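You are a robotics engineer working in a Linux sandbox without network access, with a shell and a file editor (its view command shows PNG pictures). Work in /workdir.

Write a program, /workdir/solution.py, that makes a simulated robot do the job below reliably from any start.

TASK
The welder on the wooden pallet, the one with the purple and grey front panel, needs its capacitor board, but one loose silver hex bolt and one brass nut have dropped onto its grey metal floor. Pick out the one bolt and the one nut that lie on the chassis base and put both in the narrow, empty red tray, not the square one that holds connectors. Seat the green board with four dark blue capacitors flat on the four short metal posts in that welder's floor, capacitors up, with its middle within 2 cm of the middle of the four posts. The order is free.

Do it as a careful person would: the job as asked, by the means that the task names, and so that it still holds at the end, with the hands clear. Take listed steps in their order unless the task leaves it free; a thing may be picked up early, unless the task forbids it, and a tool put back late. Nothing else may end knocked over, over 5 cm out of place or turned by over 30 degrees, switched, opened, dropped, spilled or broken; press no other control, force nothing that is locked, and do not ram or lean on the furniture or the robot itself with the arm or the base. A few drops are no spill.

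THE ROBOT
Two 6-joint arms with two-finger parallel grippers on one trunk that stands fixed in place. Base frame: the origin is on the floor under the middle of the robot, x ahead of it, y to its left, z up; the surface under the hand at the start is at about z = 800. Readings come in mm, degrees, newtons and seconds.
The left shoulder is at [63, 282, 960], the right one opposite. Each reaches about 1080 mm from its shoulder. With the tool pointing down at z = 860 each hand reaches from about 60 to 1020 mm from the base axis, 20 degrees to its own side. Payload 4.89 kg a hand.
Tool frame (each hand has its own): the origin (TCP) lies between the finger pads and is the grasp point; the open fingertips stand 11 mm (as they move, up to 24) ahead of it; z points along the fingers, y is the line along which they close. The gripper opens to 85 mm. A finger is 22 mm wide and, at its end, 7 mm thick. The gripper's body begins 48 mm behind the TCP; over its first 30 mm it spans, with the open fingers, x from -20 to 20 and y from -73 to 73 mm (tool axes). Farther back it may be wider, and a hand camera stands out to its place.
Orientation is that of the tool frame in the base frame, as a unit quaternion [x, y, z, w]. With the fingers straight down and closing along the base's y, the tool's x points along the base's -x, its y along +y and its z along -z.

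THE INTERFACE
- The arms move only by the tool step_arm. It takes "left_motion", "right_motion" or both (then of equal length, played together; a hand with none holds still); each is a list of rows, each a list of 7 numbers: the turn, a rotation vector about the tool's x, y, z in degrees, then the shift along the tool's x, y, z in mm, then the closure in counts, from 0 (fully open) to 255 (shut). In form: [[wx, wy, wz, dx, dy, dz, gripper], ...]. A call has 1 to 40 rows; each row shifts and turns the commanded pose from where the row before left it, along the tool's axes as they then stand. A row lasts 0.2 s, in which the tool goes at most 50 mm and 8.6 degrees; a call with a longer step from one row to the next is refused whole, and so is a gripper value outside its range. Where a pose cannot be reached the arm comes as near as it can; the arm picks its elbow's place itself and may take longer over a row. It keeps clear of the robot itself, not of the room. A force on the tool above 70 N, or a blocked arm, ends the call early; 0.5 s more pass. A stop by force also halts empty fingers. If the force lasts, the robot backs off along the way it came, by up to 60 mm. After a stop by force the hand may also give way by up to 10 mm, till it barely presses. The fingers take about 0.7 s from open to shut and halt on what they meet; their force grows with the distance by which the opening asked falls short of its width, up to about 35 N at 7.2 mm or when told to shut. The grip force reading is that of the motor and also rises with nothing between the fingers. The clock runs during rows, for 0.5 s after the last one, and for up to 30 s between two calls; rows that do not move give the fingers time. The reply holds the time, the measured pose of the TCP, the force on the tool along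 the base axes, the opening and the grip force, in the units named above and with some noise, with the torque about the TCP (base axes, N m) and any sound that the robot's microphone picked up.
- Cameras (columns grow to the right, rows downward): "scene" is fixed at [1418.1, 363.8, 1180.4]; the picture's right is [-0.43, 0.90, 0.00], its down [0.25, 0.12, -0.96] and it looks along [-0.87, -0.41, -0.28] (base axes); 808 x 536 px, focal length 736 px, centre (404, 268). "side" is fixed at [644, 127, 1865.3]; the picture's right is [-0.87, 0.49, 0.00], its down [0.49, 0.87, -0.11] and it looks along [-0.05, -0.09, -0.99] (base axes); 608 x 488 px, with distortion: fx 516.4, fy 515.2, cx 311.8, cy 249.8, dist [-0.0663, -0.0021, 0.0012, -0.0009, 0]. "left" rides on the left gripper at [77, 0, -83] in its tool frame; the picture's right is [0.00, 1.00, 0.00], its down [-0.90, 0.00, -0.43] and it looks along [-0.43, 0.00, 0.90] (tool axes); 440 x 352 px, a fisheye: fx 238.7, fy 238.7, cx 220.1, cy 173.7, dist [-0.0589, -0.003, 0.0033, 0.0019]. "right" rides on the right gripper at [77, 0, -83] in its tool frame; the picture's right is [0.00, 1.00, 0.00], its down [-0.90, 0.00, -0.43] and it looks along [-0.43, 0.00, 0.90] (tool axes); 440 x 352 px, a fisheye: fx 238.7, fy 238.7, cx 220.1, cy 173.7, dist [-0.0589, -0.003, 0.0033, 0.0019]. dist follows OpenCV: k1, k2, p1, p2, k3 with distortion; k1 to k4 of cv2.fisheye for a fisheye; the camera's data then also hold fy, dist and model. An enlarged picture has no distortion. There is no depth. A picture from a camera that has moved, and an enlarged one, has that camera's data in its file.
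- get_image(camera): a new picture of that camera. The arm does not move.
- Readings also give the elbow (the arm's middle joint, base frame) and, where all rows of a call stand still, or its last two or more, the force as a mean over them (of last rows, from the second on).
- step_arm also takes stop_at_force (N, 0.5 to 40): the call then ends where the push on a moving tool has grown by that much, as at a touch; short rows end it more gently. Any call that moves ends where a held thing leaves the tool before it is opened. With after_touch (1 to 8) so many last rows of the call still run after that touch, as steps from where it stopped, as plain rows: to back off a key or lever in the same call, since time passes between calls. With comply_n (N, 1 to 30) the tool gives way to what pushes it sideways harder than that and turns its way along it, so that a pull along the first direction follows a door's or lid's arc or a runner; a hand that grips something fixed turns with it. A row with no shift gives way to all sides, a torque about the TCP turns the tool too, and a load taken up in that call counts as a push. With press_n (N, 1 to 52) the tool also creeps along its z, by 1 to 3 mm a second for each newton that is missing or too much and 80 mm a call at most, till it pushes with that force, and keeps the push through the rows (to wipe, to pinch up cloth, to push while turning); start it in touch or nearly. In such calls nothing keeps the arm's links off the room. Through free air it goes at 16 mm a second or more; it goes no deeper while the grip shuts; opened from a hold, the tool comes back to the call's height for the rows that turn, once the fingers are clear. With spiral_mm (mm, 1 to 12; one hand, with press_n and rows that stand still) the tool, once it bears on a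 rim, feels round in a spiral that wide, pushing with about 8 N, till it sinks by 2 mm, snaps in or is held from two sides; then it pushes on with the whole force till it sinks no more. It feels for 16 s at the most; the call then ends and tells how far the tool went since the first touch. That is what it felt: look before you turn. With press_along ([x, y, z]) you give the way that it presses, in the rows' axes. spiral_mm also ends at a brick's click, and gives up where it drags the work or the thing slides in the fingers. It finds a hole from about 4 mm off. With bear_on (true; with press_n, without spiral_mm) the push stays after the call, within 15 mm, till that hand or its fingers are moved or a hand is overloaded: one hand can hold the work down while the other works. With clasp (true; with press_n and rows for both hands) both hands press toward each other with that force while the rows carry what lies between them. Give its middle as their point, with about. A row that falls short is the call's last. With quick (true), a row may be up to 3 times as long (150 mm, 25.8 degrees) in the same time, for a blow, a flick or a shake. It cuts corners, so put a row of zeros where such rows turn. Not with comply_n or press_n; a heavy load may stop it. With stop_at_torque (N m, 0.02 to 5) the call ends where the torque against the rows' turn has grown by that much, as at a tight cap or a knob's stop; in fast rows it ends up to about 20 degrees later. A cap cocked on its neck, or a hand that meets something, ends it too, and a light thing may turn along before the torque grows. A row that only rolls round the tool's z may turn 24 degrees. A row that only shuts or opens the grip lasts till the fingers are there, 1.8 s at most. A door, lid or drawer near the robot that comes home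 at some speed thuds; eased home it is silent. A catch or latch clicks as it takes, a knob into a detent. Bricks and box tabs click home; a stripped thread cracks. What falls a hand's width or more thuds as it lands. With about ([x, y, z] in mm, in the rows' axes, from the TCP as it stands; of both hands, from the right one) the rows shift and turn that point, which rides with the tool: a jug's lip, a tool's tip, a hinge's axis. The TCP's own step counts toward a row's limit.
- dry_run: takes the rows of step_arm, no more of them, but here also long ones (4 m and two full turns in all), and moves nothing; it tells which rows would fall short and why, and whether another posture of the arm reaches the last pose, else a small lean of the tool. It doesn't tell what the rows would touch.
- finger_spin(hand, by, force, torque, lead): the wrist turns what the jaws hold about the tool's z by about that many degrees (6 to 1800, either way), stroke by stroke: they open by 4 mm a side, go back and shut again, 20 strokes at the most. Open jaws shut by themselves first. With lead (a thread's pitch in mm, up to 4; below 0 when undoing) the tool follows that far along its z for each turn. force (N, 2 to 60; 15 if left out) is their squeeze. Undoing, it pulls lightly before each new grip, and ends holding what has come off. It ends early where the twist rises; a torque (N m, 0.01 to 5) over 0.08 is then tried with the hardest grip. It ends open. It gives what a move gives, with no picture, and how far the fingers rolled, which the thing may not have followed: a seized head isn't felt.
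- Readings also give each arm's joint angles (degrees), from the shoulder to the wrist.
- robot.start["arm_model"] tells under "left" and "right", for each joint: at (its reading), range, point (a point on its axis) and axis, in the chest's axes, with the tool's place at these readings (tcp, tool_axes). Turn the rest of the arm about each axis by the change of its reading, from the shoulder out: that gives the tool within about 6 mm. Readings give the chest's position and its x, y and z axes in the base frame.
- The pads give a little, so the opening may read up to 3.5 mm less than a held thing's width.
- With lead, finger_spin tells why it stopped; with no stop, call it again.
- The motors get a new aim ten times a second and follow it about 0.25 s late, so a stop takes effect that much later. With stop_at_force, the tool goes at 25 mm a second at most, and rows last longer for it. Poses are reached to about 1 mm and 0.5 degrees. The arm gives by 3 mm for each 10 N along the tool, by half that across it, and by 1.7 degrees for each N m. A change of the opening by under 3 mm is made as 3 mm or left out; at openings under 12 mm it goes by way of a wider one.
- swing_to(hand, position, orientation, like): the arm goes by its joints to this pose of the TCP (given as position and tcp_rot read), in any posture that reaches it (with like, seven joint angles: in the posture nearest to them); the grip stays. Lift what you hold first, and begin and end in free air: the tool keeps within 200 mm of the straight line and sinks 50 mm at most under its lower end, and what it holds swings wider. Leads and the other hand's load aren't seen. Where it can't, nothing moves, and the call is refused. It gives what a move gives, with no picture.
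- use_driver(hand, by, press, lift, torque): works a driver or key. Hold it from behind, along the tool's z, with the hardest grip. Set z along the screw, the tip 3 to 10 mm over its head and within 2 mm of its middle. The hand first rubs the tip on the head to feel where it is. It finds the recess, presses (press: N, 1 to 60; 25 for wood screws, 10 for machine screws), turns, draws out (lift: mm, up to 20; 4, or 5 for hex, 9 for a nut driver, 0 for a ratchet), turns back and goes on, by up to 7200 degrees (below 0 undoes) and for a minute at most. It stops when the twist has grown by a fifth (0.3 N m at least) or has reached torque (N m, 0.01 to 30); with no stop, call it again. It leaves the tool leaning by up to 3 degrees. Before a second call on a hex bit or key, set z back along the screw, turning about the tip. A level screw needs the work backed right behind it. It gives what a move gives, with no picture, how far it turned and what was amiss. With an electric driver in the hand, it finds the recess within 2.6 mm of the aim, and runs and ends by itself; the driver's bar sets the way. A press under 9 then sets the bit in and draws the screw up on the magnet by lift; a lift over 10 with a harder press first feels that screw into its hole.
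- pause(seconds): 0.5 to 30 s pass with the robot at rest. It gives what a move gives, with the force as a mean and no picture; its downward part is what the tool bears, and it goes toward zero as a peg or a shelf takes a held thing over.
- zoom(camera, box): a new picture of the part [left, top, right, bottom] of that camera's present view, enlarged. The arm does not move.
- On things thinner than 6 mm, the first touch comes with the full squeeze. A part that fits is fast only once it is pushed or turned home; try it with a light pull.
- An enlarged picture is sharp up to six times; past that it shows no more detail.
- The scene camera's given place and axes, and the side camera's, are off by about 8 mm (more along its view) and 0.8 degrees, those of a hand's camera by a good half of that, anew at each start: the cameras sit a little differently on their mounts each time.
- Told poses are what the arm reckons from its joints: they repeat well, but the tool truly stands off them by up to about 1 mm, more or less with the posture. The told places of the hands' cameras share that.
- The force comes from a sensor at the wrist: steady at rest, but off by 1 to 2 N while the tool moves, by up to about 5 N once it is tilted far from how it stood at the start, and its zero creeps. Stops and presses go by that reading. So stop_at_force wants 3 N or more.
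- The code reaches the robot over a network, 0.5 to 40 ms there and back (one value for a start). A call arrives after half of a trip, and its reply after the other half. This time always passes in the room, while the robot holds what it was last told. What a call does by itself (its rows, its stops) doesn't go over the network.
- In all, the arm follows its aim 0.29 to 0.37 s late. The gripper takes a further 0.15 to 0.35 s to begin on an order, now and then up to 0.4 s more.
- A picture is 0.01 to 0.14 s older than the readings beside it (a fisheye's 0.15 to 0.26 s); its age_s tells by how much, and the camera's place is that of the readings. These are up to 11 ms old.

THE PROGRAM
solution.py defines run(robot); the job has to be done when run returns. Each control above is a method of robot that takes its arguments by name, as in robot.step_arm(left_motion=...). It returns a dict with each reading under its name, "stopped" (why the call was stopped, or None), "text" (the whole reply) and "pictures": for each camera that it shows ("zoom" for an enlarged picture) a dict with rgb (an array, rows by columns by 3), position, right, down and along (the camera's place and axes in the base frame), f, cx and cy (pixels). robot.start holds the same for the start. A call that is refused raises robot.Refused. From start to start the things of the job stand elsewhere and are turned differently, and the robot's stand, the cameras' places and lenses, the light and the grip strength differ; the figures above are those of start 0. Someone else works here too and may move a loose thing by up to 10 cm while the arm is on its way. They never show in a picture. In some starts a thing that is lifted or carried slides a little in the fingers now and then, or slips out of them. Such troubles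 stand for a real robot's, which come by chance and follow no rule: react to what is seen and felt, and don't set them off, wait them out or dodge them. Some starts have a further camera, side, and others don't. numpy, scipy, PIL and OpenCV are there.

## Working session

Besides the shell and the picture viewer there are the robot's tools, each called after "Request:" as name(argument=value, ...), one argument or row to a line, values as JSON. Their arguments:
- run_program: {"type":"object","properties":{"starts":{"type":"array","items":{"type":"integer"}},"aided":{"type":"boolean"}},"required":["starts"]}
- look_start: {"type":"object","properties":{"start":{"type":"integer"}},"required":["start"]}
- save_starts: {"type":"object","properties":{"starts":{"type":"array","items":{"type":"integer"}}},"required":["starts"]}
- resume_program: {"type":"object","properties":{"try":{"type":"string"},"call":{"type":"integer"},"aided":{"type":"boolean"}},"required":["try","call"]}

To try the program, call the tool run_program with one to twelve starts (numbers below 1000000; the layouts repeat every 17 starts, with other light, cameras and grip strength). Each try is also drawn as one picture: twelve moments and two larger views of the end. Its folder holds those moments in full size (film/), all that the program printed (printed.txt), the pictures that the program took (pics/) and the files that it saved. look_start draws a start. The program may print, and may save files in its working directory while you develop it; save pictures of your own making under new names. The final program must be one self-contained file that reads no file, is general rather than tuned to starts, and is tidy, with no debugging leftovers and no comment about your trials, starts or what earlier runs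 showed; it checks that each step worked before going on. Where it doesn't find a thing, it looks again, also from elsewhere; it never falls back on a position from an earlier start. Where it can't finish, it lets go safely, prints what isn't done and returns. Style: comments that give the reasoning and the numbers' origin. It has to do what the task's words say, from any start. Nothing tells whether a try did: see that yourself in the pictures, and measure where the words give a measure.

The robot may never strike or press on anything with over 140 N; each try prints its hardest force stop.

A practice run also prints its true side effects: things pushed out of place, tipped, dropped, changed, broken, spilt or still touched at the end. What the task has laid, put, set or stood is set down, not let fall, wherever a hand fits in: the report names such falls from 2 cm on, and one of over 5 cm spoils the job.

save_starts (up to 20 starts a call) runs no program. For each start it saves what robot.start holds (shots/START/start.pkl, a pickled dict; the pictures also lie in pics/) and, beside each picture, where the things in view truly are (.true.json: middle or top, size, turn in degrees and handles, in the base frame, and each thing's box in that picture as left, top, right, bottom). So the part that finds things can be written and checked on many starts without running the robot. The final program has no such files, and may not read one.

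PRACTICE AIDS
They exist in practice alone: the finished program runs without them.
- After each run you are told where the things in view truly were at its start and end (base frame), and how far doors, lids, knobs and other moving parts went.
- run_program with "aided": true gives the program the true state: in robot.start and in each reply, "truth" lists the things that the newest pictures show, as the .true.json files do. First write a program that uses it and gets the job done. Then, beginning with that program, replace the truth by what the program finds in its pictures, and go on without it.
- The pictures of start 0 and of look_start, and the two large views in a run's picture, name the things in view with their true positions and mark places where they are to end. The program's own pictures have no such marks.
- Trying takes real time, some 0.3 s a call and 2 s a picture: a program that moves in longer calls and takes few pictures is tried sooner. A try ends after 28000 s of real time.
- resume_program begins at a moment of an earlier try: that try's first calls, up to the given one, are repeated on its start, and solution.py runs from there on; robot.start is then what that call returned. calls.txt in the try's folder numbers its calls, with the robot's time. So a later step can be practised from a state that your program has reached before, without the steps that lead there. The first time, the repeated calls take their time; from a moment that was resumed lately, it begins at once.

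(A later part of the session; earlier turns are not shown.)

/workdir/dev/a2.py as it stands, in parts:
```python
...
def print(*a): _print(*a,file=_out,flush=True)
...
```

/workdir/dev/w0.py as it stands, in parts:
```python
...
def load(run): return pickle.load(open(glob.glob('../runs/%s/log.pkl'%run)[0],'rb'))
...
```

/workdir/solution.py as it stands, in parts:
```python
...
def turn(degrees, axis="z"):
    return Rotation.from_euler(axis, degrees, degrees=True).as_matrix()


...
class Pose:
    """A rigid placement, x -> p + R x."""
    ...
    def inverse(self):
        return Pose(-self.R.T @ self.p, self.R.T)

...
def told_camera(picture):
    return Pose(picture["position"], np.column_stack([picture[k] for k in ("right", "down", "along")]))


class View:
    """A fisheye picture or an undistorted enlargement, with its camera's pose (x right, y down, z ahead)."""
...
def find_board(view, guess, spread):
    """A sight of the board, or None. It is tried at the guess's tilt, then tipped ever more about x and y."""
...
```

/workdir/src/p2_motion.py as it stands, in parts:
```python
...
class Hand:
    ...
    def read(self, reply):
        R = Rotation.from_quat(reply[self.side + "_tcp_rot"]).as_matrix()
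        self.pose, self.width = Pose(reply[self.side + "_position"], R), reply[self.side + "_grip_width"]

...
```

Request:
run_program(
  starts=[5102,6802,6800,6801,6806,6810,6812,6813,6814,6816,6804,6815],
)

```text
start 5102: the program ran to its end; ended at 381 s after 186 calls; force stops 0; side effects: none; picture: runs/018_start5102/film.png
truly, at the start (base frame, mm): hex bolt middle [897.0, -97.0, 814.0], turned -90.0 degrees; red bolt tray middle [639.0, 416.0, 811.0], turned -155.0 degrees; brass nut middle [906.0, -152.0, 813.0], turned -90.0 degrees; capacitor board middle [505.0, 88.0, 825.0], turned -90.0 degrees; welder chassis board standoffs top [911.0, -116.0, 820.0], turned -86.0 degrees; current knob middle [887.0, -296.0, 960.0], turned to 0.0 degrees (shut -135.0, open 135.0); current wire connector middle [919.0, -314.0, 1022.0], turned -105.0 degrees; current twisted wires middle [920.0, -278.0, 1015.0]; connector housing middle [678.0, -436.0, 808.0], turned -56.0 degrees; driver bit middle [794.0, -214.0, 818.0], slid to 0.0 (shut 0.0, open 3.0); connector housing middle [712.0, -436.0, 808.0], turned 44.0 degrees; lamp twisted wires middle [943.0, -232.0, 1002.0]; red connector tray middle [695.0, -452.0, 811.0], turned -88.0 degrees; arc force twisted wires middle [953.0, -259.0, 1018.0]; connector housing middle [678.0, -470.0, 808.0], turned -25.0 degrees; lamp wire connector middle [944.0, -198.0, 1009.0], turned -113.0 degrees
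truly, at the end (base frame, mm): hex bolt middle [624.0, 430.0, 808.0], turned -83.0 degrees; red bolt tray middle [639.0, 416.0, 811.0], turned -155.0 degrees; brass nut middle [643.0, 397.0, 807.0], turned -26.0 degrees; capacitor board middle [909.0, -116.0, 845.0], turned -86.0 degrees; welder chassis board standoffs top [911.0, -116.0, 820.0], turned -86.0 degrees; hand brush middle [360.0, 770.0, 839.0], turned -86.0 degrees; small screw middle [760.0, -151.0, 811.0], turned -96.0 degrees; small screw middle [760.0, -144.0, 811.0], turned 82.0 degrees; small screw middle [760.0, -136.0, 811.0], turned -136.0 degrees; small screw middle [767.0, -162.0, 811.0], turned 82.0 degrees; small screw middle [767.0, -155.0, 811.0], turned -115.0 degrees; small screw middle [760.0, -129.0, 811.0], turned 46.0 degrees; small screw middle [767.0, -148.0, 811.0], turned -112.0 degrees
truly, parts that move: current knob turns from -135 (shut) to 135 (open) degrees: 0 at the start, 0 to 0 on the way, 0 at the end; driver bit slides from 0 (shut) to 3 (open) mm: 0 at the start, 0 to 0 on the way, 0 at the end; left pallet stop turns from 0 (shut) to 175 (open) degrees: -0 at the start, -0 to -0 on the way, -0 at the end; fan rotor turns from 0 (shut) to 360 (open) degrees: -0 at the start, -0 to -0 on the way, -0 at the end; breaker toggle turns from -25 (shut) to 25 (open) degrees: -25 at the start, -25 to -25 on the way, -25 at the end; arc force knob turns from -135 (shut) to 135 (open) degrees: 0 at the start, 0 to 0 on the way, 0 at the end; bare chassis breaker toggle turns from -25 (shut) to 25 (open) degrees: -25 at the start, -25 to -25 on the way, -25 at the end; conveyor roller 10 turns from 0 (shut) to 360 (open) degrees: 0 at the start, 0 to 0 on the way, 0 at the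 end
setback: the board isn't where it was
the nut and the bolt are in the narrow tray, and the board is seated

start 6802: the program ran to its end; ended at 370 s after 185 calls; force stops 0; side effects: none; picture: runs/018_start6802/film.png
truly, at the start (base frame, mm): hex bolt middle [897.0, -97.0, 814.0], turned -90.0 degrees; red bolt tray middle [639.0, 416.0, 811.0], turned -155.0 degrees; brass nut middle [906.0, -152.0, 813.0], turned -90.0 degrees; capacitor board middle [505.0, 88.0, 825.0], turned -90.0 degrees; welder chassis board standoffs top [911.0, -116.0, 820.0], turned -86.0 degrees; spare black air screwdriver middle [734.0, 326.0, 821.0], turned 0.0 degrees; left pallet stop middle [808.0, 217.0, 800.0], turned to -0.0 degrees (shut 0.0, open 175.0); spade terminal middle [708.0, 112.0, 803.0], turned 134.0 degrees; pliers middle [638.0, 680.0, 808.0], turned 82.0 degrees; driver bit middle [794.0, -214.0, 818.0], slid to 0.0 (shut 0.0, open 3.0); current knob middle [887.0, -296.0, 960.0], turned to 0.0 degrees (shut -135.0, open 135.0); screw dish middle [787.0, -136.0, 810.0], turned -90.0 degrees; sleeved lead connector middle [712.0, 40.0, 803.0], turned 162.0 degrees; current twisted wires middle [920.0, -278.0, 1015.0]; red lead middle [789.0, 46.0, 817.0]; current wire connector middle [919.0, -314.0, 1022.0], turned -105.0 degrees
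truly, at the end (base frame, mm): hex bolt middle [622.0, 428.0, 808.0], turned -79.0 degrees; red bolt tray middle [639.0, 416.0, 811.0], turned -155.0 degrees; brass nut middle [643.0, 398.0, 807.0], turned -25.0 degrees; capacitor board middle [909.0, -116.0, 845.0], turned -87.0 degrees; welder chassis board standoffs top [911.0, -116.0, 820.0], turned -86.0 degrees; hand brush middle [360.0, 770.0, 839.0], turned -86.0 degrees; small screw middle [760.0, -151.0, 811.0], turned -96.0 degrees; small screw middle [760.0, -144.0, 811.0], turned 82.0 degrees; small screw middle [760.0, -136.0, 811.0], turned -136.0 degrees; small screw middle [767.0, -162.0, 811.0], turned 82.0 degrees; small screw middle [767.0, -155.0, 811.0], turned -115.0 degrees; small screw middle [760.0, -128.0, 811.0], turned 46.0 degrees; small screw middle [767.0, -147.0, 811.0], turned -112.0 degrees
truly, parts that move: left pallet stop turns from 0 (shut) to 175 (open) degrees: -0 at the start, -0 to -0 on the way, -0 at the end; driver bit slides from 0 (shut) to 3 (open) mm: 0 at the start, 0 to 0 on the way, 0 at the end; current knob turns from -135 (shut) to 135 (open) degrees: 0 at the start, 0 to 0 on the way, -0 at the end; fan rotor turns from 0 (shut) to 360 (open) degrees: -0 at the start, -0 to -0 on the way, -0 at the end; breaker toggle turns from -25 (shut) to 25 (open) degrees: -25 at the start, -25 to -25 on the way, -25 at the end; arc force knob turns from -135 (shut) to 135 (open) degrees: 0 at the start, 0 to 0 on the way, 0 at the end; bare chassis breaker toggle turns from -25 (shut) to 25 (open) degrees: -25 at the start, -25 to -25 on the way, -25 at the end; conveyor roller 10 turns from 0 (shut) to 360 (open) degrees: 0 at the start, 0 to 0 on the way, 0 at the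 end
setback: the board isn't where it was
the nut and the bolt are in the narrow tray, and the board is seated

start 6800: the program ran to its end; ended at 228 s after 129 calls; force stops 0; side effects: none; picture: runs/018_start6800/film.png
truly, at the start (base frame, mm): hex bolt middle [897.0, -47.0, 814.0], turned -90.0 degrees; red bolt tray middle [576.0, 268.0, 811.0], turned 93.0 degrees; brass nut middle [906.0, -102.0, 813.0], turned -90.0 degrees; capacitor board middle [486.0, 30.0, 825.0], turned -90.0 degrees; welder chassis board standoffs top [911.0, -66.0, 820.0], turned -86.0 degrees; connector housing middle [678.0, -386.0, 808.0], turned -56.0 degrees; connector housing middle [712.0, -386.0, 808.0], turned 44.0 degrees; red connector tray middle [695.0, -402.0, 811.0], turned -88.0 degrees; connector housing middle [678.0, -420.0, 808.0], turned -25.0 degrees; current knob middle [887.0, -246.0, 960.0], turned to 0.0 degrees (shut -135.0, open 135.0); connector housing middle [712.0, -420.0, 808.0], turned -60.0 degrees; driver bit middle [794.0, -164.0, 818.0], slid to 0.0 (shut 0.0, open 3.0); current wire connector middle [919.0, -264.0, 1022.0], turned -105.0 degrees; current twisted wires middle [920.0, -228.0, 1015.0]; air screwdriver middle [840.0, -281.0, 819.0], turned 23.0 degrees; right pallet stop middle [808.0, -367.0, 800.0], turned to -0.0 degrees (shut 0.0, open 175.0)
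truly, at the end (base frame, mm): hex bolt middle [552.0, 261.0, 808.0], turned -43.0 degrees; red bolt tray middle [576.0, 268.0, 811.0], turned 93.0 degrees; brass nut middle [593.0, 266.0, 807.0], turned -45.0 degrees; capacitor board middle [911.0, -66.0, 845.0], turned -86.0 degrees; welder chassis board standoffs top [911.0, -66.0, 820.0], turned -86.0 degrees; hand brush middle [360.0, 820.0, 839.0], turned -86.0 degrees; connector housing middle [678.0, -386.0, 808.0], turned -56.0 degrees; connector housing middle [678.0, -420.0, 808.0], turned -25.0 degrees; red connector tray middle [695.0, -402.0, 811.0], turned -88.0 degrees; connector housing middle [712.0, -386.0, 808.0], turned 44.0 degrees
truly, parts that move: current knob turns from -135 (shut) to 135 (open) degrees: 0 at the start, 0 to 0 on the way, 0 at the end; driver bit slides from 0 (shut) to 3 (open) mm: 0 at the start, 0 to 0 on the way, 0 at the end; right pallet stop turns from 0 (shut) to 175 (open) degrees: -0 at the start, -0 to -0 on the way, -0 at the end; fan rotor turns from 0 (shut) to 360 (open) degrees: -0 at the start, -0 to -0 on the way, -0 at the end; left pallet stop turns from 0 (shut) to 175 (open) degrees: -0 at the start, -0 to -0 on the way, -0 at the end; breaker toggle turns from -25 (shut) to 25 (open) degrees: -25 at the start, -25 to -25 on the way, -25 at the end; arc force knob turns from -135 (shut) to 135 (open) degrees: 0 at the start, 0 to 0 on the way, 0 at the end
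setback: stopped in row 7 (right hand): the held thing left the tool; the commanded pose is now the measured one
the nut and the bolt are in the narrow tray, and the board is seated

start 6801: the program ran to its end; ended at 212 s after 115 calls; force stops 0; side effects: none; picture: runs/018_start6801/film.png
truly, at the start (base frame, mm): hex bolt middle [847.0, -97.0, 814.0], turned -90.0 degrees; red bolt tray middle [568.0, 259.0, 811.0], turned 109.0 degrees; brass nut middle [856.0, -152.0, 813.0], turned -90.0 degrees; capacitor board middle [369.0, -10.0, 825.0], turned -90.0 degrees; welder chassis board standoffs top [861.0, -116.0, 820.0], turned -86.0 degrees; connector housing middle [628.0, -436.0, 808.0], turned -56.0 degrees; connector housing middle [662.0, -436.0, 808.0], turned 44.0 degrees; red connector tray middle [645.0, -452.0, 811.0], turned -88.0 degrees; connector housing middle [628.0, -470.0, 808.0], turned -25.0 degrees; current knob middle [837.0, -296.0, 960.0], turned to 0.0 degrees (shut -135.0, open 135.0); connector housing middle [662.0, -470.0, 808.0], turned -60.0 degrees; driver bit middle [744.0, -214.0, 818.0], slid to 0.0 (shut 0.0, open 3.0); current wire connector middle [869.0, -314.0, 1022.0], turned -105.0 degrees; current twisted wires middle [870.0, -278.0, 1015.0]; air screwdriver middle [790.0, -331.0, 819.0], turned 23.0 degrees; right pallet stop middle [758.0, -417.0, 800.0], turned to -0.0 degrees (shut 0.0, open 175.0)
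truly, at the end (base frame, mm): hex bolt middle [545.0, 247.0, 808.0], turned -43.0 degrees; red bolt tray middle [568.0, 259.0, 811.0], turned 109.0 degrees; brass nut middle [581.0, 262.0, 807.0], turned -44.0 degrees; capacitor board middle [861.0, -116.0, 845.0], turned -86.0 degrees; welder chassis board standoffs top [861.0, -116.0, 820.0], turned -86.0 degrees; hand brush middle [310.0, 770.0, 839.0], turned -86.0 degrees; current knob middle [837.0, -296.0, 960.0], turned to 0.0 degrees (shut -135.0, open 135.0); small screw middle [710.0, -151.0, 811.0], turned -96.0 degrees; small screw middle [710.0, -144.0, 811.0], turned 82.0 degrees; small screw middle [717.0, -162.0, 811.0], turned 82.0 degrees; small screw middle [710.0, -136.0, 811.0], turned -136.0 degrees; current twisted wires middle [870.0, -278.0, 1015.0]; small screw middle [717.0, -155.0, 811.0], turned -115.0 degrees; small screw middle [710.0, -128.0, 811.0], turned 46.0 degrees; small screw middle [717.0, -147.0, 811.0], turned -112.0 degrees; small screw middle [724.0, -166.0, 811.0], turned -159.0 degrees
truly, parts that move: current knob turns from -135 (shut) to 135 (open) degrees: 0 at the start, 0 to 0 on the way, 0 at the end; driver bit slides from 0 (shut) to 3 (open) mm: 0 at the start, 0 to 0 on the way, 0 at the end; right pallet stop turns from 0 (shut) to 175 (open) degrees: -0 at the start, -0 to -0 on the way, -0 at the end; fan rotor turns from 0 (shut) to 360 (open) degrees: -0 at the start, -0 to -0 on the way, -0 at the end; arc force knob turns from -135 (shut) to 135 (open) degrees: 0 at the start, 0 to 0 on the way, 0 at the end; left pallet stop turns from 0 (shut) to 175 (open) degrees: -0 at the start, -0 to -0 on the way, -0 at the end; breaker toggle turns from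 -25 (shut) to 25 (open) degrees: -25 at the start, -25 to -25 on the way, -25 at the end
the nut and the bolt are in the narrow tray, and the board is seated

start 6806: the program ran to its end; ended at 212 s after 114 calls; force stops 0; side effects: none; picture: runs/018_start6806/film.png
truly, at the start (base frame, mm): hex bolt middle [897.0, -47.0, 814.0], turned -90.0 degrees; red bolt tray middle [603.0, 374.0, 811.0], turned 145.0 degrees; brass nut middle [906.0, -102.0, 813.0], turned -90.0 degrees; capacitor board middle [540.0, -15.0, 825.0], turned -90.0 degrees; welder chassis board standoffs top [911.0, -66.0, 820.0], turned -86.0 degrees; spade terminal middle [708.0, 162.0, 803.0], turned 134.0 degrees; driver bit middle [794.0, -164.0, 818.0], slid to 0.0 (shut 0.0, open 3.0); sleeved lead connector middle [712.0, 90.0, 803.0], turned 162.0 degrees; screw dish middle [787.0, -86.0, 810.0], turned -90.0 degrees; current knob middle [887.0, -246.0, 960.0], turned to 0.0 degrees (shut -135.0, open 135.0); connector housing middle [678.0, -386.0, 808.0], turned -56.0 degrees; current twisted wires middle [920.0, -228.0, 1015.0]; connector housing middle [712.0, -386.0, 808.0], turned 44.0 degrees; red connector tray middle [695.0, -402.0, 811.0], turned -88.0 degrees; current wire connector middle [919.0, -264.0, 1022.0], turned -105.0 degrees; connector housing middle [678.0, -420.0, 808.0], turned -25.0 degrees
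truly, at the end (base frame, mm): hex bolt middle [587.0, 354.0, 808.0], turned -41.0 degrees; red bolt tray middle [603.0, 374.0, 811.0], turned 145.0 degrees; brass nut middle [611.0, 388.0, 807.0], turned -41.0 degrees; capacitor board middle [909.0, -65.0, 845.0], turned -86.0 degrees; welder chassis board standoffs top [911.0, -66.0, 820.0], turned -86.0 degrees; hand brush middle [360.0, 820.0, 839.0], turned -86.0 degrees; connector housing middle [678.0, -386.0, 808.0], turned -56.0 degrees; connector housing middle [678.0, -420.0, 808.0], turned -25.0 degrees; red connector tray middle [695.0, -402.0, 811.0], turned -88.0 degrees; connector housing middle [712.0, -386.0, 808.0], turned 44.0 degrees
truly, parts that move: driver bit slides from 0 (shut) to 3 (open) mm: 0 at the start, 0 to 0 on the way, 0 at the end; current knob turns from -135 (shut) to 135 (open) degrees: 0 at the start, 0 to 0 on the way, 0 at the end; fan rotor turns from 0 (shut) to 360 (open) degrees: -0 at the start, -0 to -0 on the way, -0 at the end; breaker toggle turns from -25 (shut) to 25 (open) degrees: -25 at the start, -25 to -25 on the way, -25 at the end; left pallet stop turns from 0 (shut) to 175 (open) degrees: -0 at the start, -0 to -0 on the way, -0 at the end; arc force knob turns from -135 (shut) to 135 (open) degrees: 0 at the start, 0 to 0 on the way, 0 at the end
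the nut and the bolt are in the narrow tray, and the board is seated

start 6810: the program ran to its end; ended at 224 s after 131 calls; force stops 0; side effects: none; picture: runs/018_start6810/film.png
truly, at the start (base frame, mm): hex bolt middle [847.0, -97.0, 814.0], turned -90.0 degrees; red bolt tray middle [517.0, 200.0, 811.0], turned 131.0 degrees; brass nut middle [856.0, -152.0, 813.0], turned -90.0 degrees; capacitor board middle [439.0, 55.0, 825.0], turned -90.0 degrees; welder chassis board standoffs top [861.0, -116.0, 820.0], turned -86.0 degrees; current knob middle [837.0, -296.0, 960.0], turned to 0.0 degrees (shut -135.0, open 135.0); current wire connector middle [869.0, -314.0, 1022.0], turned -105.0 degrees; current twisted wires middle [870.0, -278.0, 1015.0]; driver bit middle [744.0, -214.0, 818.0], slid to 0.0 (shut 0.0, open 3.0); lamp twisted wires middle [893.0, -232.0, 1002.0]; arc force twisted wires middle [903.0, -259.0, 1018.0]; welder front panel middle [869.0, -274.0, 905.0], turned -86.0 degrees; lamp wire connector middle [894.0, -198.0, 1009.0], turned -113.0 degrees; air screwdriver middle [790.0, -331.0, 819.0], turned 23.0 degrees; arc force knob middle [904.0, -292.0, 960.0], turned to 0.0 degrees (shut -135.0, open 135.0); connector housing middle [662.0, -436.0, 808.0], turned 44.0 degrees
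truly, at the end (base frame, mm): hex bolt middle [495.0, 183.0, 809.0], turned -36.0 degrees; red bolt tray middle [517.0, 200.0, 811.0], turned 131.0 degrees; brass nut middle [528.0, 211.0, 807.0], turned -44.0 degrees; capacitor board middle [860.0, -115.0, 845.0], turned -86.0 degrees; welder chassis board standoffs top [861.0, -116.0, 820.0], turned -86.0 degrees; hand brush middle [310.0, 770.0, 839.0], turned -86.0 degrees; current knob middle [837.0, -296.0, 960.0], turned to 0.0 degrees (shut -135.0, open 135.0); small screw middle [710.0, -151.0, 811.0], turned -96.0 degrees; small screw middle [710.0, -144.0, 811.0], turned 82.0 degrees; current twisted wires middle [870.0, -278.0, 1015.0]; small screw middle [717.0, -162.0, 811.0], turned 82.0 degrees; small screw middle [710.0, -136.0, 811.0], turned -136.0 degrees; small screw middle [717.0, -155.0, 811.0], turned -115.0 degrees; small screw middle [710.0, -129.0, 811.0], turned 46.0 degrees; small screw middle [717.0, -148.0, 811.0], turned -112.0 degrees; current wire connector middle [869.0, -314.0, 1022.0], turned -105.0 degrees
truly, parts that move: current knob turns from -135 (shut) to 135 (open) degrees: 0 at the start, 0 to 0 on the way, 0 at the end; driver bit slides from 0 (shut) to 3 (open) mm: 0 at the start, 0 to 0 on the way, 0 at the end; arc force knob turns from -135 (shut) to 135 (open) degrees: 0 at the start, 0 to 0 on the way, 0 at the end; left pallet stop turns from 0 (shut) to 175 (open) degrees: -0 at the start, -0 to -0 on the way, -0 at the end; fan rotor turns from 0 (shut) to 360 (open) degrees: -0 at the start, -0 to -0 on the way, 0 at the end; breaker toggle turns from -25 (shut) to 25 (open) degrees: -25 at the start, -25 to -25 on the way, -25 at the end
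setback: stopped in row 16 (right hand): the held thing left the tool; the commanded pose is now the measured one
the nut and the bolt are in the narrow tray, and the board is seated

start 6812: the program ran to its end; ended at 205 s after 114 calls; force stops 0; side effects: none; picture: runs/018_start6812/film.png
truly, at the start (base frame, mm): hex bolt middle [897.0, -147.0, 814.0], turned -90.0 degrees; red bolt tray middle [619.0, 50.0, 811.0], turned -36.0 degrees; brass nut middle [906.0, -202.0, 813.0], turned -90.0 degrees; capacitor board middle [491.0, -143.0, 825.0], turned -90.0 degrees; welder chassis board standoffs top [911.0, -166.0, 820.0], turned -86.0 degrees; connector housing middle [678.0, -486.0, 808.0], turned -56.0 degrees; connector housing middle [678.0, -520.0, 808.0], turned -25.0 degrees; red connector tray middle [695.0, -502.0, 811.0], turned -88.0 degrees; connector housing middle [712.0, -486.0, 808.0], turned 44.0 degrees; connector housing middle [712.0, -520.0, 808.0], turned -60.0 degrees; current knob middle [887.0, -346.0, 960.0], turned to 0.0 degrees (shut -135.0, open 135.0); current wire connector middle [919.0, -364.0, 1022.0], turned -105.0 degrees; right pallet stop middle [808.0, -467.0, 800.0], turned to -0.0 degrees (shut 0.0, open 175.0); driver direction switch middle [872.0, -427.0, 843.0], turned to 0.0 degrees (shut 0.0, open 90.0); current twisted wires middle [920.0, -328.0, 1015.0]; air screwdriver middle [840.0, -381.0, 819.0], turned 23.0 degrees
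truly, at the end (base frame, mm): hex bolt middle [598.0, 34.0, 808.0], turned -57.0 degrees; red bolt tray middle [619.0, 50.0, 811.0], turned -36.0 degrees; brass nut middle [624.0, 64.0, 807.0], turned -56.0 degrees; capacitor board middle [909.0, -166.0, 845.0], turned -86.0 degrees; welder chassis board standoffs top [911.0, -166.0, 820.0], turned -86.0 degrees; hand brush middle [360.0, 720.0, 839.0], turned -86.0 degrees; small screw middle [760.0, -201.0, 811.0], turned -96.0 degrees; small screw middle [760.0, -194.0, 811.0], turned 82.0 degrees; small screw middle [760.0, -186.0, 811.0], turned -136.0 degrees; small screw middle [760.0, -179.0, 811.0], turned 46.0 degrees; small screw middle [760.0, -171.0, 811.0], turned -99.0 degrees; small screw middle [767.0, -212.0, 811.0], turned 82.0 degrees; small screw middle [767.0, -205.0, 811.0], turned -115.0 degrees; small screw middle [767.0, -198.0, 811.0], turned -112.0 degrees; small screw middle [767.0, -190.0, 811.0], turned -9.0 degrees; small screw middle [767.0, -182.0, 811.0], turned 90.0 degrees
truly, parts that move: current knob turns from -135 (shut) to 135 (open) degrees: 0 at the start, 0 to 0 on the way, 0 at the end; right pallet stop turns from 0 (shut) to 175 (open) degrees: -0 at the start, -0 to -0 on the way, -0 at the end; driver direction switch turns from 0 (shut) to 90 (open) degrees: 0 at the start, 0 to 0 on the way, 0 at the end; driver bit slides from 0 (shut) to 3 (open) mm: 0 at the start, 0 to 0 on the way, 0 at the end; fan rotor turns from 0 (shut) to 360 (open) degrees: -0 at the start, -0 to -0 on the way, -0 at the end; arc force knob turns from -135 (shut) to 135 (open) degrees: 0 at the start, 0 to 0 on the way, 0 at the end; left pallet stop turns from 0 (shut) to 175 (open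) degrees: -0 at the start, -0 to -0 on the way, -0 at the end
the nut and the bolt are in the narrow tray, and the board is seated

start 6813: the program ran to its end; ended at 224 s after 123 calls; force stops 0; side effects: none; picture: runs/018_start6813/film.png
truly, at the start (base frame, mm): hex bolt middle [847.0, -47.0, 814.0], turned -90.0 degrees; red bolt tray middle [578.0, 221.0, 811.0], turned 75.0 degrees; brass nut middle [856.0, -102.0, 813.0], turned -90.0 degrees; capacitor board middle [485.0, -44.0, 825.0], turned -90.0 degrees; welder chassis board standoffs top [861.0, -66.0, 820.0], turned -86.0 degrees; spare black air screwdriver middle [684.0, 376.0, 821.0], turned 0.0 degrees; left pallet stop middle [758.0, 267.0, 800.0], turned to -0.0 degrees (shut 0.0, open 175.0); spade terminal middle [658.0, 162.0, 803.0], turned 134.0 degrees; current knob middle [837.0, -246.0, 960.0], turned to 0.0 degrees (shut -135.0, open 135.0); current twisted wires middle [870.0, -228.0, 1015.0]; current wire connector middle [869.0, -264.0, 1022.0], turned -105.0 degrees; driver bit middle [744.0, -164.0, 818.0], slid to 0.0 (shut 0.0, open 3.0); lamp wire connector middle [895.0, -148.0, 1009.0], turned -113.0 degrees; fan rotor middle [855.0, 72.0, 923.0], turned to -0.0 degrees (shut 0.0, open 360.0); lamp twisted wires middle [893.0, -182.0, 1002.0]; red lead middle [739.0, 96.0, 817.0]
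truly, at the end (base frame, mm): hex bolt middle [554.0, 218.0, 808.0], turned -48.0 degrees; red bolt tray middle [578.0, 221.0, 811.0], turned 75.0 degrees; brass nut middle [593.0, 214.0, 807.0], turned -47.0 degrees; capacitor board middle [860.0, -66.0, 845.0], turned -86.0 degrees; welder chassis board standoffs top [861.0, -66.0, 820.0], turned -86.0 degrees; hand brush middle [310.0, 820.0, 839.0], turned -86.0 degrees; current knob middle [837.0, -246.0, 960.0], turned to 0.0 degrees (shut -135.0, open 135.0); connector housing middle [628.0, -386.0, 808.0], turned -56.0 degrees; current wire connector middle [869.0, -264.0, 1022.0], turned -105.0 degrees; current twisted wires middle [870.0, -228.0, 1015.0]; connector housing middle [662.0, -386.0, 808.0], turned 44.0 degrees; red connector tray middle [645.0, -402.0, 811.0], turned -88.0 degrees; connector housing middle [628.0, -420.0, 808.0], turned -25.0 degrees; small screw middle [710.0, -101.0, 811.0], turned -96.0 degrees; driver bit middle [741.0, -166.0, 818.0], slid to 0.0 (shut 0.0, open 3.0); small screw middle [717.0, -112.0, 811.0], turned 82.0 degrees
truly, parts that move: left pallet stop turns from 0 (shut) to 175 (open) degrees: -0 at the start, -0 to -0 on the way, -0 at the end; current knob turns from -135 (shut) to 135 (open) degrees: 0 at the start, 0 to 0 on the way, 0 at the end; driver bit slides from 0 (shut) to 3 (open) mm: 0 at the start, 0 to 0 on the way, 0 at the end; fan rotor turns from 0 (shut) to 360 (open) degrees: -0 at the start, -0 to -0 on the way, -0 at the end; arc force knob turns from -135 (shut) to 135 (open) degrees: 0 at the start, 0 to 0 on the way, 0 at the end; breaker toggle turns from -25 (shut) to 25 (open) degrees: -25 at the start, -25 to -25 on the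 way, -25 at the end
setback: the board isn't where it was
the nut and the bolt are in the narrow tray, and the board is seated

start 6814: the program ran to its end; ended at 216 s after 115 calls; force stops 0; side effects: none; picture: runs/018_start6814/film.png
truly, at the start (base frame, mm): hex bolt middle [897.0, -147.0, 814.0], turned -90.0 degrees; red bolt tray middle [603.0, 288.0, 811.0], turned 13.0 degrees; brass nut middle [906.0, -202.0, 813.0], turned -90.0 degrees; capacitor board middle [562.0, -28.0, 825.0], turned -90.0 degrees; welder chassis board standoffs top [911.0, -166.0, 820.0], turned -86.0 degrees; spare black air screwdriver middle [734.0, 276.0, 821.0], turned 0.0 degrees; left pallet stop middle [809.0, 167.0, 800.0], turned to -0.0 degrees (shut 0.0, open 175.0); spade terminal middle [708.0, 62.0, 803.0], turned 134.0 degrees; sleeved lead connector middle [712.0, -11.0, 803.0], turned 162.0 degrees; red lead middle [789.0, -4.0, 817.0]; pliers middle [638.0, 630.0, 808.0], turned 82.0 degrees; connector housing middle [678.0, -486.0, 808.0], turned -56.0 degrees; sleeved lead middle [797.0, -31.0, 814.0]; driver bit middle [794.0, -264.0, 818.0], slid to 0.0 (shut 0.0, open 3.0); connector housing middle [712.0, -486.0, 808.0], turned 44.0 degrees; red connector tray middle [695.0, -502.0, 811.0], turned -88.0 degrees
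truly, at the end (base frame, mm): hex bolt middle [593.0, 296.0, 808.0], turned -42.0 degrees; red bolt tray middle [603.0, 288.0, 811.0], turned 13.0 degrees; brass nut middle [605.0, 267.0, 807.0], turned -44.0 degrees; capacitor board middle [911.0, -166.0, 845.0], turned -87.0 degrees; welder chassis board standoffs top [911.0, -166.0, 820.0], turned -86.0 degrees; hand brush middle [360.0, 720.0, 839.0], turned -86.0 degrees; small screw middle [760.0, -201.0, 811.0], turned -96.0 degrees; small screw middle [760.0, -194.0, 811.0], turned 82.0 degrees; small screw middle [760.0, -186.0, 811.0], turned -136.0 degrees; small screw middle [760.0, -179.0, 811.0], turned 46.0 degrees; small screw middle [760.0, -171.0, 811.0], turned -99.0 degrees; small screw middle [767.0, -205.0, 811.0], turned -115.0 degrees; small screw middle [767.0, -212.0, 811.0], turned 82.0 degrees; small screw middle [767.0, -198.0, 811.0], turned -112.0 degrees; small screw middle [767.0, -190.0, 811.0], turned -9.0 degrees; small screw middle [767.0, -182.0, 811.0], turned 90.0 degrees
truly, parts that move: left pallet stop turns from 0 (shut) to 175 (open) degrees: -0 at the start, -0 to -0 on the way, -0 at the end; driver bit slides from 0 (shut) to 3 (open) mm: 0 at the start, 0 to 0 on the way, 0 at the end; fan rotor turns from 0 (shut) to 360 (open) degrees: -0 at the start, -0 to -0 on the way, -0 at the end; breaker toggle turns from -25 (shut) to 25 (open) degrees: -25 at the start, -25 to -25 on the way, -25 at the end
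the nut and the bolt are in the narrow tray, and the board is seated

start 6816: the program ran to its end; ended at 214 s after 116 calls; force stops 0; side effects: none; picture: runs/018_start6816/film.png
truly, at the start (base frame, mm): hex bolt middle [897.0, -97.0, 814.0], turned -90.0 degrees; red bolt tray middle [592.0, 320.0, 811.0], turned -153.0 degrees; brass nut middle [906.0, -152.0, 813.0], turned -90.0 degrees; capacitor board middle [522.0, -57.0, 825.0], turned -90.0 degrees; welder chassis board standoffs top [911.0, -116.0, 820.0], turned -86.0 degrees; current knob middle [887.0, -296.0, 960.0], turned to 0.0 degrees (shut -135.0, open 135.0); current wire connector middle [919.0, -314.0, 1022.0], turned -105.0 degrees; current twisted wires middle [920.0, -278.0, 1015.0]; connector housing middle [678.0, -436.0, 808.0], turned -56.0 degrees; connector housing middle [712.0, -436.0, 808.0], turned 44.0 degrees; red connector tray middle [695.0, -452.0, 811.0], turned -88.0 degrees; connector housing middle [678.0, -470.0, 808.0], turned -25.0 degrees; connector housing middle [712.0, -470.0, 808.0], turned -60.0 degrees; driver bit middle [794.0, -214.0, 818.0], slid to 0.0 (shut 0.0, open 3.0); arc force twisted wires middle [953.0, -259.0, 1018.0]; air screwdriver middle [840.0, -331.0, 819.0], turned 23.0 degrees
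truly, at the end (base frame, mm): hex bolt middle [577.0, 330.0, 808.0], turned -41.0 degrees; red bolt tray middle [592.0, 320.0, 811.0], turned -153.0 degrees; brass nut middle [598.0, 303.0, 807.0], turned -45.0 degrees; capacitor board middle [909.0, -116.0, 845.0], turned -86.0 degrees; welder chassis board standoffs top [911.0, -116.0, 820.0], turned -86.0 degrees; hand brush middle [360.0, 770.0, 839.0], turned -86.0 degrees; small screw middle [760.0, -151.0, 811.0], turned -96.0 degrees; small screw middle [760.0, -144.0, 811.0], turned 82.0 degrees; small screw middle [760.0, -136.0, 811.0], turned -136.0 degrees; small screw middle [767.0, -162.0, 811.0], turned 82.0 degrees; small screw middle [767.0, -155.0, 811.0], turned -115.0 degrees; small screw middle [760.0, -129.0, 811.0], turned 46.0 degrees; small screw middle [767.0, -148.0, 811.0], turned -112.0 degrees; small screw middle [760.0, -121.0, 811.0], turned -99.0 degrees; connector housing middle [678.0, -436.0, 808.0], turned -56.0 degrees; small screw middle [767.0, -140.0, 811.0], turned -9.0 degrees
truly, parts that move: current knob turns from -135 (shut) to 135 (open) degrees: 0 at the start, 0 to 0 on the way, 0 at the end; driver bit slides from 0 (shut) to 3 (open) mm: 0 at the start, 0 to 0 on the way, 0 at the end; fan rotor turns from 0 (shut) to 360 (open) degrees: -0 at the start, -0 to -0 on the way, -0 at the end; left pallet stop turns from 0 (shut) to 175 (open) degrees: -0 at the start, -0 to -0 on the way, -0 at the end; arc force knob turns from -135 (shut) to 135 (open) degrees: 0 at the start, 0 to 0 on the way, 0 at the end
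the nut and the bolt are in the narrow tray, and the board is seated

start 6804: the program ran to its end; ended at 236 s after 126 calls; force stops 0; side effects: none; picture: runs/018_start6804/film.png
truly, at the start (base frame, mm): hex bolt middle [947.0, -97.0, 814.0], turned -90.0 degrees; red bolt tray middle [553.0, 348.0, 811.0], turned 24.0 degrees; brass nut middle [956.0, -152.0, 813.0], turned -90.0 degrees; capacitor board middle [606.0, -84.0, 825.0], turned -90.0 degrees; welder chassis board standoffs top [961.0, -116.0, 820.0], turned -86.0 degrees; spade terminal middle [758.0, 112.0, 803.0], turned 134.0 degrees; sleeved lead connector middle [762.0, 39.0, 803.0], turned 162.0 degrees; cable tie clipping middle [830.0, 162.0, 793.0], turned -86.0 degrees; spare black air screwdriver middle [784.0, 326.0, 821.0], turned 0.0 degrees; left pallet stop middle [859.0, 217.0, 800.0], turned to -0.0 degrees (shut 0.0, open 175.0); red lead middle [839.0, 46.0, 817.0]; sleeved lead middle [847.0, 19.0, 814.0]; driver bit middle [844.0, -214.0, 818.0], slid to 0.0 (shut 0.0, open 3.0); screw dish middle [837.0, -136.0, 810.0], turned -90.0 degrees; fan rotor middle [955.0, 22.0, 923.0], turned to -0.0 degrees (shut 0.0, open 360.0); connector housing middle [728.0, -436.0, 808.0], turned -56.0 degrees
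truly, at the end (base frame, mm): hex bolt middle [540.0, 357.0, 808.0], turned -41.0 degrees; red bolt tray middle [553.0, 348.0, 811.0], turned 24.0 degrees; brass nut middle [555.0, 327.0, 807.0], turned -41.0 degrees; capacitor board middle [959.0, -116.0, 845.0], turned -86.0 degrees; welder chassis board standoffs top [961.0, -116.0, 820.0], turned -86.0 degrees; hand brush middle [410.0, 770.0, 839.0], turned -86.0 degrees
truly, parts that move: left pallet stop turns from 0 (shut) to 175 (open) degrees: -0 at the start, -0 to -0 on the way, -0 at the end; driver bit slides from 0 (shut) to 3 (open) mm: 0 at the start, 0 to 0 on the way, 0 at the end; fan rotor turns from 0 (shut) to 360 (open) degrees: -0 at the start, -0 to -0 on the way, -0 at the end; current knob turns from -135 (shut) to 135 (open) degrees: 0 at the start, 0 to 0 on the way, -0 at the end; breaker toggle turns from -25 (shut) to 25 (open) degrees: -25 at the start, -25 to -25 on the way, -25 at the end; arc force knob turns from -135 (shut) to 135 (open) degrees: 0 at the start, 0 to 0 on the way, 0 at the end
setback: the board isn't where it was
the nut and the bolt are in the narrow tray, and the board is seated

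start 6815: the program ran to its end; ended at 217 s after 115 calls; force stops 0; side effects: none; picture: runs/018_start6815/film.png
truly, at the start (base frame, mm): hex bolt middle [847.0, -97.0, 814.0], turned -90.0 degrees; red bolt tray middle [447.0, 314.0, 811.0], turned -53.0 degrees; brass nut middle [856.0, -152.0, 813.0], turned -90.0 degrees; capacitor board middle [350.0, -8.0, 825.0], turned -90.0 degrees; welder chassis board standoffs top [861.0, -116.0, 820.0], turned -86.0 degrees; spare black air screwdriver middle [684.0, 326.0, 821.0], turned 0.0 degrees; left pallet stop middle [759.0, 217.0, 800.0], turned to -0.0 degrees (shut 0.0, open 175.0); driver bit middle [744.0, -214.0, 818.0], slid to 0.0 (shut 0.0, open 3.0); screw dish middle [737.0, -136.0, 810.0], turned -90.0 degrees; current knob middle [837.0, -296.0, 960.0], turned to 0.0 degrees (shut -135.0, open 135.0); sleeved lead connector middle [662.0, 39.0, 803.0], turned 162.0 degrees; connector housing middle [628.0, -436.0, 808.0], turned -56.0 degrees; red lead middle [739.0, 46.0, 817.0]; current twisted wires middle [870.0, -278.0, 1015.0]; current wire connector middle [869.0, -314.0, 1022.0], turned -105.0 degrees; connector housing middle [662.0, -436.0, 808.0], turned 44.0 degrees
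truly, at the end (base frame, mm): hex bolt middle [428.0, 294.0, 809.0], turned -41.0 degrees; red bolt tray middle [447.0, 314.0, 811.0], turned -53.0 degrees; brass nut middle [459.0, 322.0, 807.0], turned -35.0 degrees; capacitor board middle [862.0, -116.0, 845.0], turned -86.0 degrees; welder chassis board standoffs top [861.0, -116.0, 820.0], turned -86.0 degrees; hand brush middle [310.0, 770.0, 839.0], turned -86.0 degrees; current knob middle [837.0, -296.0, 960.0], turned to -0.0 degrees (shut -135.0, open 135.0); small screw middle [710.0, -151.0, 811.0], turned -96.0 degrees; small screw middle [710.0, -144.0, 811.0], turned 82.0 degrees; current twisted wires middle [870.0, -278.0, 1015.0]; small screw middle [717.0, -162.0, 811.0], turned 82.0 degrees; small screw middle [710.0, -136.0, 811.0], turned -136.0 degrees; small screw middle [717.0, -155.0, 811.0], turned -115.0 degrees; small screw middle [710.0, -129.0, 811.0], turned 46.0 degrees; small screw middle [717.0, -148.0, 811.0], turned -112.0 degrees; current wire connector middle [869.0, -314.0, 1022.0], turned -105.0 degrees
truly, parts that move: left pallet stop turns from 0 (shut) to 175 (open) degrees: -0 at the start, -0 to -0 on the way, -0 at the end; driver bit slides from 0 (shut) to 3 (open) mm: 0 at the start, 0 to 0 on the way, 0 at the end; current knob turns from -135 (shut) to 135 (open) degrees: 0 at the start, 0 to 0 on the way, -0 at the end; fan rotor turns from 0 (shut) to 360 (open) degrees: -0 at the start, -0 to -0 on the way, -0 at the end; arc force knob turns from -135 (shut) to 135 (open) degrees: 0 at the start, 0 to 0 on the way, 0 at the end; breaker toggle turns from -25 (shut) to 25 (open) degrees: -25 at the start, -25 to -25 on the way, -25 at the end
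the nut and the bolt are in the narrow tray, and the board is seated
```

```bash
cd /workdir && cat > /tmp/t/end.py <<'EOF'
import importlib.util,numpy as np,json,glob,cv2
from PIL import Image, ImageDraw
spec=importlib.util.spec_from_file_location('s','/workdir/solution.py'); S=importlib.util.module_from_spec(spec); spec.loader.exec_module(S)
# start: tray x,y,yaw, bolt, nut, board, posts (from the run's reply)
E={5102:(639,416,-155,624,430,643,397,909,-116,911,-116),6802:(639,416,-155,622,428,643,398,909,-116,911,-116),
6800:(576,268,93,552,261,593,266,911,-66,911,-66),6801:(568,259,109,545,247,581,262,861,-116,861,-116),
6806:(603,374,145,587,354,611,388,909,-65,911,-66),6810:(517,200,131,495,183,528,211,860,-115,861,-116),
6812:(619,50,-36,598,34,624,64,909,-166,911,-166),6813:(578,221,75,554,218,593,214,860,-66,861,-66),
6814:(603,288,13,593,296,605,267,911,-166,911,-166),6816:(592,320,-153,577,330,598,303,909,-116,911,-116),
6804:(553,348,24,540,357,555,327,959,-116,961,-116),6815:(447,314,-53,428,294,459,322,862,-116,861,-116)}
A=[]
for s,e in E.items():
    T=S.Pose((e[0],e[1],0),S.turn(e[2]+90)).inverse()
    A.append([*np.abs(T((e[3],e[4],0))[:2]),*np.abs(T((e[5],e[6],0))[:2]),np.hypot(e[7]-e[9],e[8]-e[10])])
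print('worst |along|,|across| of bolt, of nut (limits 52, 34), worst board offset:',np.max(A,axis=0).round(1))
def view(f):
    d=json.load(open(f[:-4]+'.json')); d['rgb']=np.array(Image.open(f).convert('RGB')); return S.View(d,S.told_camera(d))
for s in (5102,6802,6813,6804):
    out=[]
    for f in sorted(glob.glob(f'runs/018_start{s}/pics/*zoom.png'))[:8]:
        v=view(f); a=v.camera.R[:,2]; c=v.camera.p+a*(800-v.camera.p[2])/a[2]
        b=S.find_board(v,S.Pose(c),120) if c[0]<740 else None
        out.append(b and tuple(int(x) for x in b.pose.p[:2]))
    print(s,out)
for s in (6800,6810):
    n=sorted(int(f.split('/')[-1][:3]) for f in glob.glob(f'runs/018_start{s}/pics/*.png'))
    print(s,n[4:])
EOF
timeout 500 python3 /tmp/t/end.py; md5sum solution.py runs/018_start6815/solution.py
```

```text
worst |along|,|across| of bolt, of nut (limits 52, 34), worst board offset: [27.8 10.3 20.9  6.7  2.2]
5102 [(505, 87), (505, 87), (534, 137), None, (532, 136), (534, 137), (533, 137), (533, 138)]
6802 [(503, 82), (499, 87), (453, 110), (455, 111), (448, 114), (453, 110), (455, 111), (451, 110)]
6813 [(487, -46), (482, -47), (486, -47), (489, -43), (487, -47), None, None, (488, -46)]
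6804 [None, (608, -87), (610, -82), (604, -80), (609, -82), None, None, (608, -80)]
6800 [7, 8, 10, 13, 15, 18, 20, 23, 25, 28, 30, 35, 37, 48, 57, 60, 62, 65, 70, 73, 84, 93, 95, 97, 100, 103, 111, 114, 116, 119, 123, 125, 127, 129, 139, 140, 142, 144, 147, 149, 151, 154]
6810 [7, 8, 10, 13, 15, 18, 20, 23, 25, 28, 32, 37, 39, 50, 59, 61, 64, 66, 71, 73, 84, 93, 95, 97, 100, 103, 106, 113, 116, 118, 121, 125, 127, 129, 131, 140, 141, 144, 146, 148, 151, 153, 155]
4b62048b0ff830070078029c9061dd92  solution.py
4b62048b0ff830070078029c9061dd92  runs/018_start6815/solution.py
```

```bash
cd /workdir && cat > /tmp/t/end2.py <<'EOF'
exec(open('/tmp/t/end.py').read().split('# start:')[0])
def view(f):
    d=json.load(open(f[:-4]+'.json')); d['rgb']=np.array(Image.open(f).convert('RGB')); return S.View(d,S.told_camera(d))
for s,c in ((6813,(485,-44)),(6804,(606,-84))):
    out=[]
    for f in sorted(glob.glob(f'runs/018_start{s}/pics/*zoom.png'))[8:]:
        v=view(f); a=v.camera.R[:,2]; q=v.camera.p+a*(810-v.camera.p[2])/a[2]
        if np.linalg.norm(q[:2]-c)<110:
            b=S.find_board(v,S.Pose((*c,800)),120); out.append((f.split('/')[-1][:3],b and tuple(int(x) for x in b.pose.p[:2])))
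    print(s,out)
W=Image.new('RGB',(1280,640))
for k,(s,n) in enumerate(((6800,103),(6800,111),(6810,106),(6810,113),(6802,-1),(6802,-2),(6815,-1),(6815,-2))):
    fs=sorted(glob.glob(f'runs/018_start{s}/pics/*.png'))
    f=[x for x in fs if f'/{n:03d}_' in x][0] if n>0 else [x for x in fs if 'zoom' in x][n]
    im=Image.open(f).convert('RGB'); im.thumbnail((320,320)); ImageDraw.Draw(im).text((4,4),f'{s} {f.split("/")[-1]}',fill='yellow'); W.paste(im,(320*(k%4),320*(k//4)))
W.save('/tmp/m.png')
EOF
timeout 500 python3 /tmp/t/end2.py
```

```text
6813 [('061', (488, -46)), ('095', (488, -45)), ('105', (486, 13))]
6804 [('062', (608, -80)), ('098', (608, -80)), ('108', (608, -80))]
```

View /tmp/m.png

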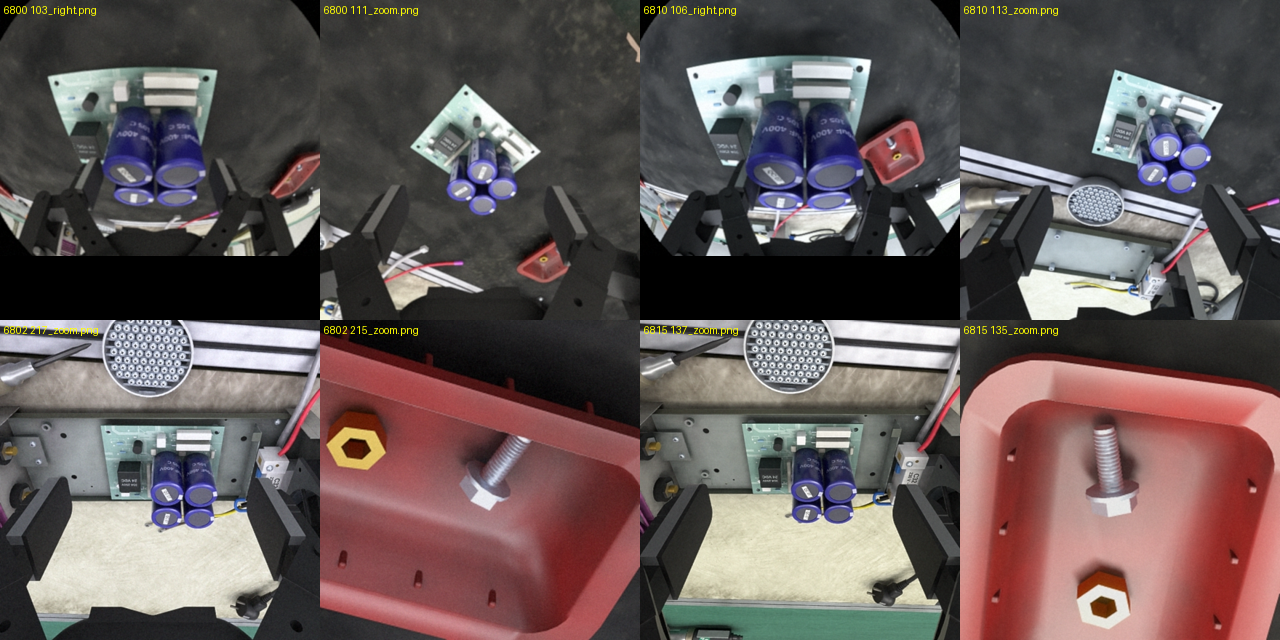

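```bash
cd /workdir && cat > /tmp/t/end3.py <<'EOF'
exec(open('/tmp/t/end.py').read().split('# start:')[0])
def view(f):
    d=json.load(open(f[:-4]+'.json')); d['rgb']=np.array(Image.open(f).convert('RGB')); return S.View(d,S.told_camera(d))
fs=[f for f in sorted(glob.glob('runs/018_start6804/pics/*right.png')) if 98<int(f.split('/')[-1][:3])<122]
W=Image.new('RGB',(1320,704))
for k,f in enumerate(fs[:6]):
    v=view(f); g=S.Pose((608,-80,800)); sh=[]
    fb=S.fit_board
    def rec(*a):
        r=fb(*a); sh.append(round(float(r.share),2)); return r
    S.fit_board=rec; b=S.find_board(v,g,20); S.fit_board=fb
    print(f.split('/')[-1],v.camera.p.round(),b and b.pose.p.round(),'tries',len(sh),'best',max(sh))
    im=Image.open(f).convert('RGB'); ImageDraw.Draw(im).text((4,4),f.split('/')[-1],fill='yellow'); W.paste(im,(440*(k%3),352*(k//3)))
W.save('/tmp/m.png')
EOF
timeout 300 python3 /tmp/t/end3.py; sed -n 1,8p runs/018_start6804/calls.txt | tr '\n' ';'
```

```text
100_right.png [478. -65. 971.] [610. -83. 798.] tries 1 best 0.81
103_right.png [499. -63. 923.] None tries 52 best 0.56
110_right.png [477. -64. 971.] [610. -83. 798.] tries 1 best 0.71
112_right.png [498. -63. 922.] [611. -82. 798.] tries 1 best 0.9
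115_right.png [515. -62. 888.] None tries 52 best 0.66
119_right.png [515. -63. 930.] None tries 52 best 0.49
1 2.7 s step_arm;2 6.4 s step_arm;3 8.8 s step_arm;4 12.1 s step_arm;5 12.2 s get_image;6 12.3 s zoom;7 16.0 s step_arm;8 16.0 s zoom;
```

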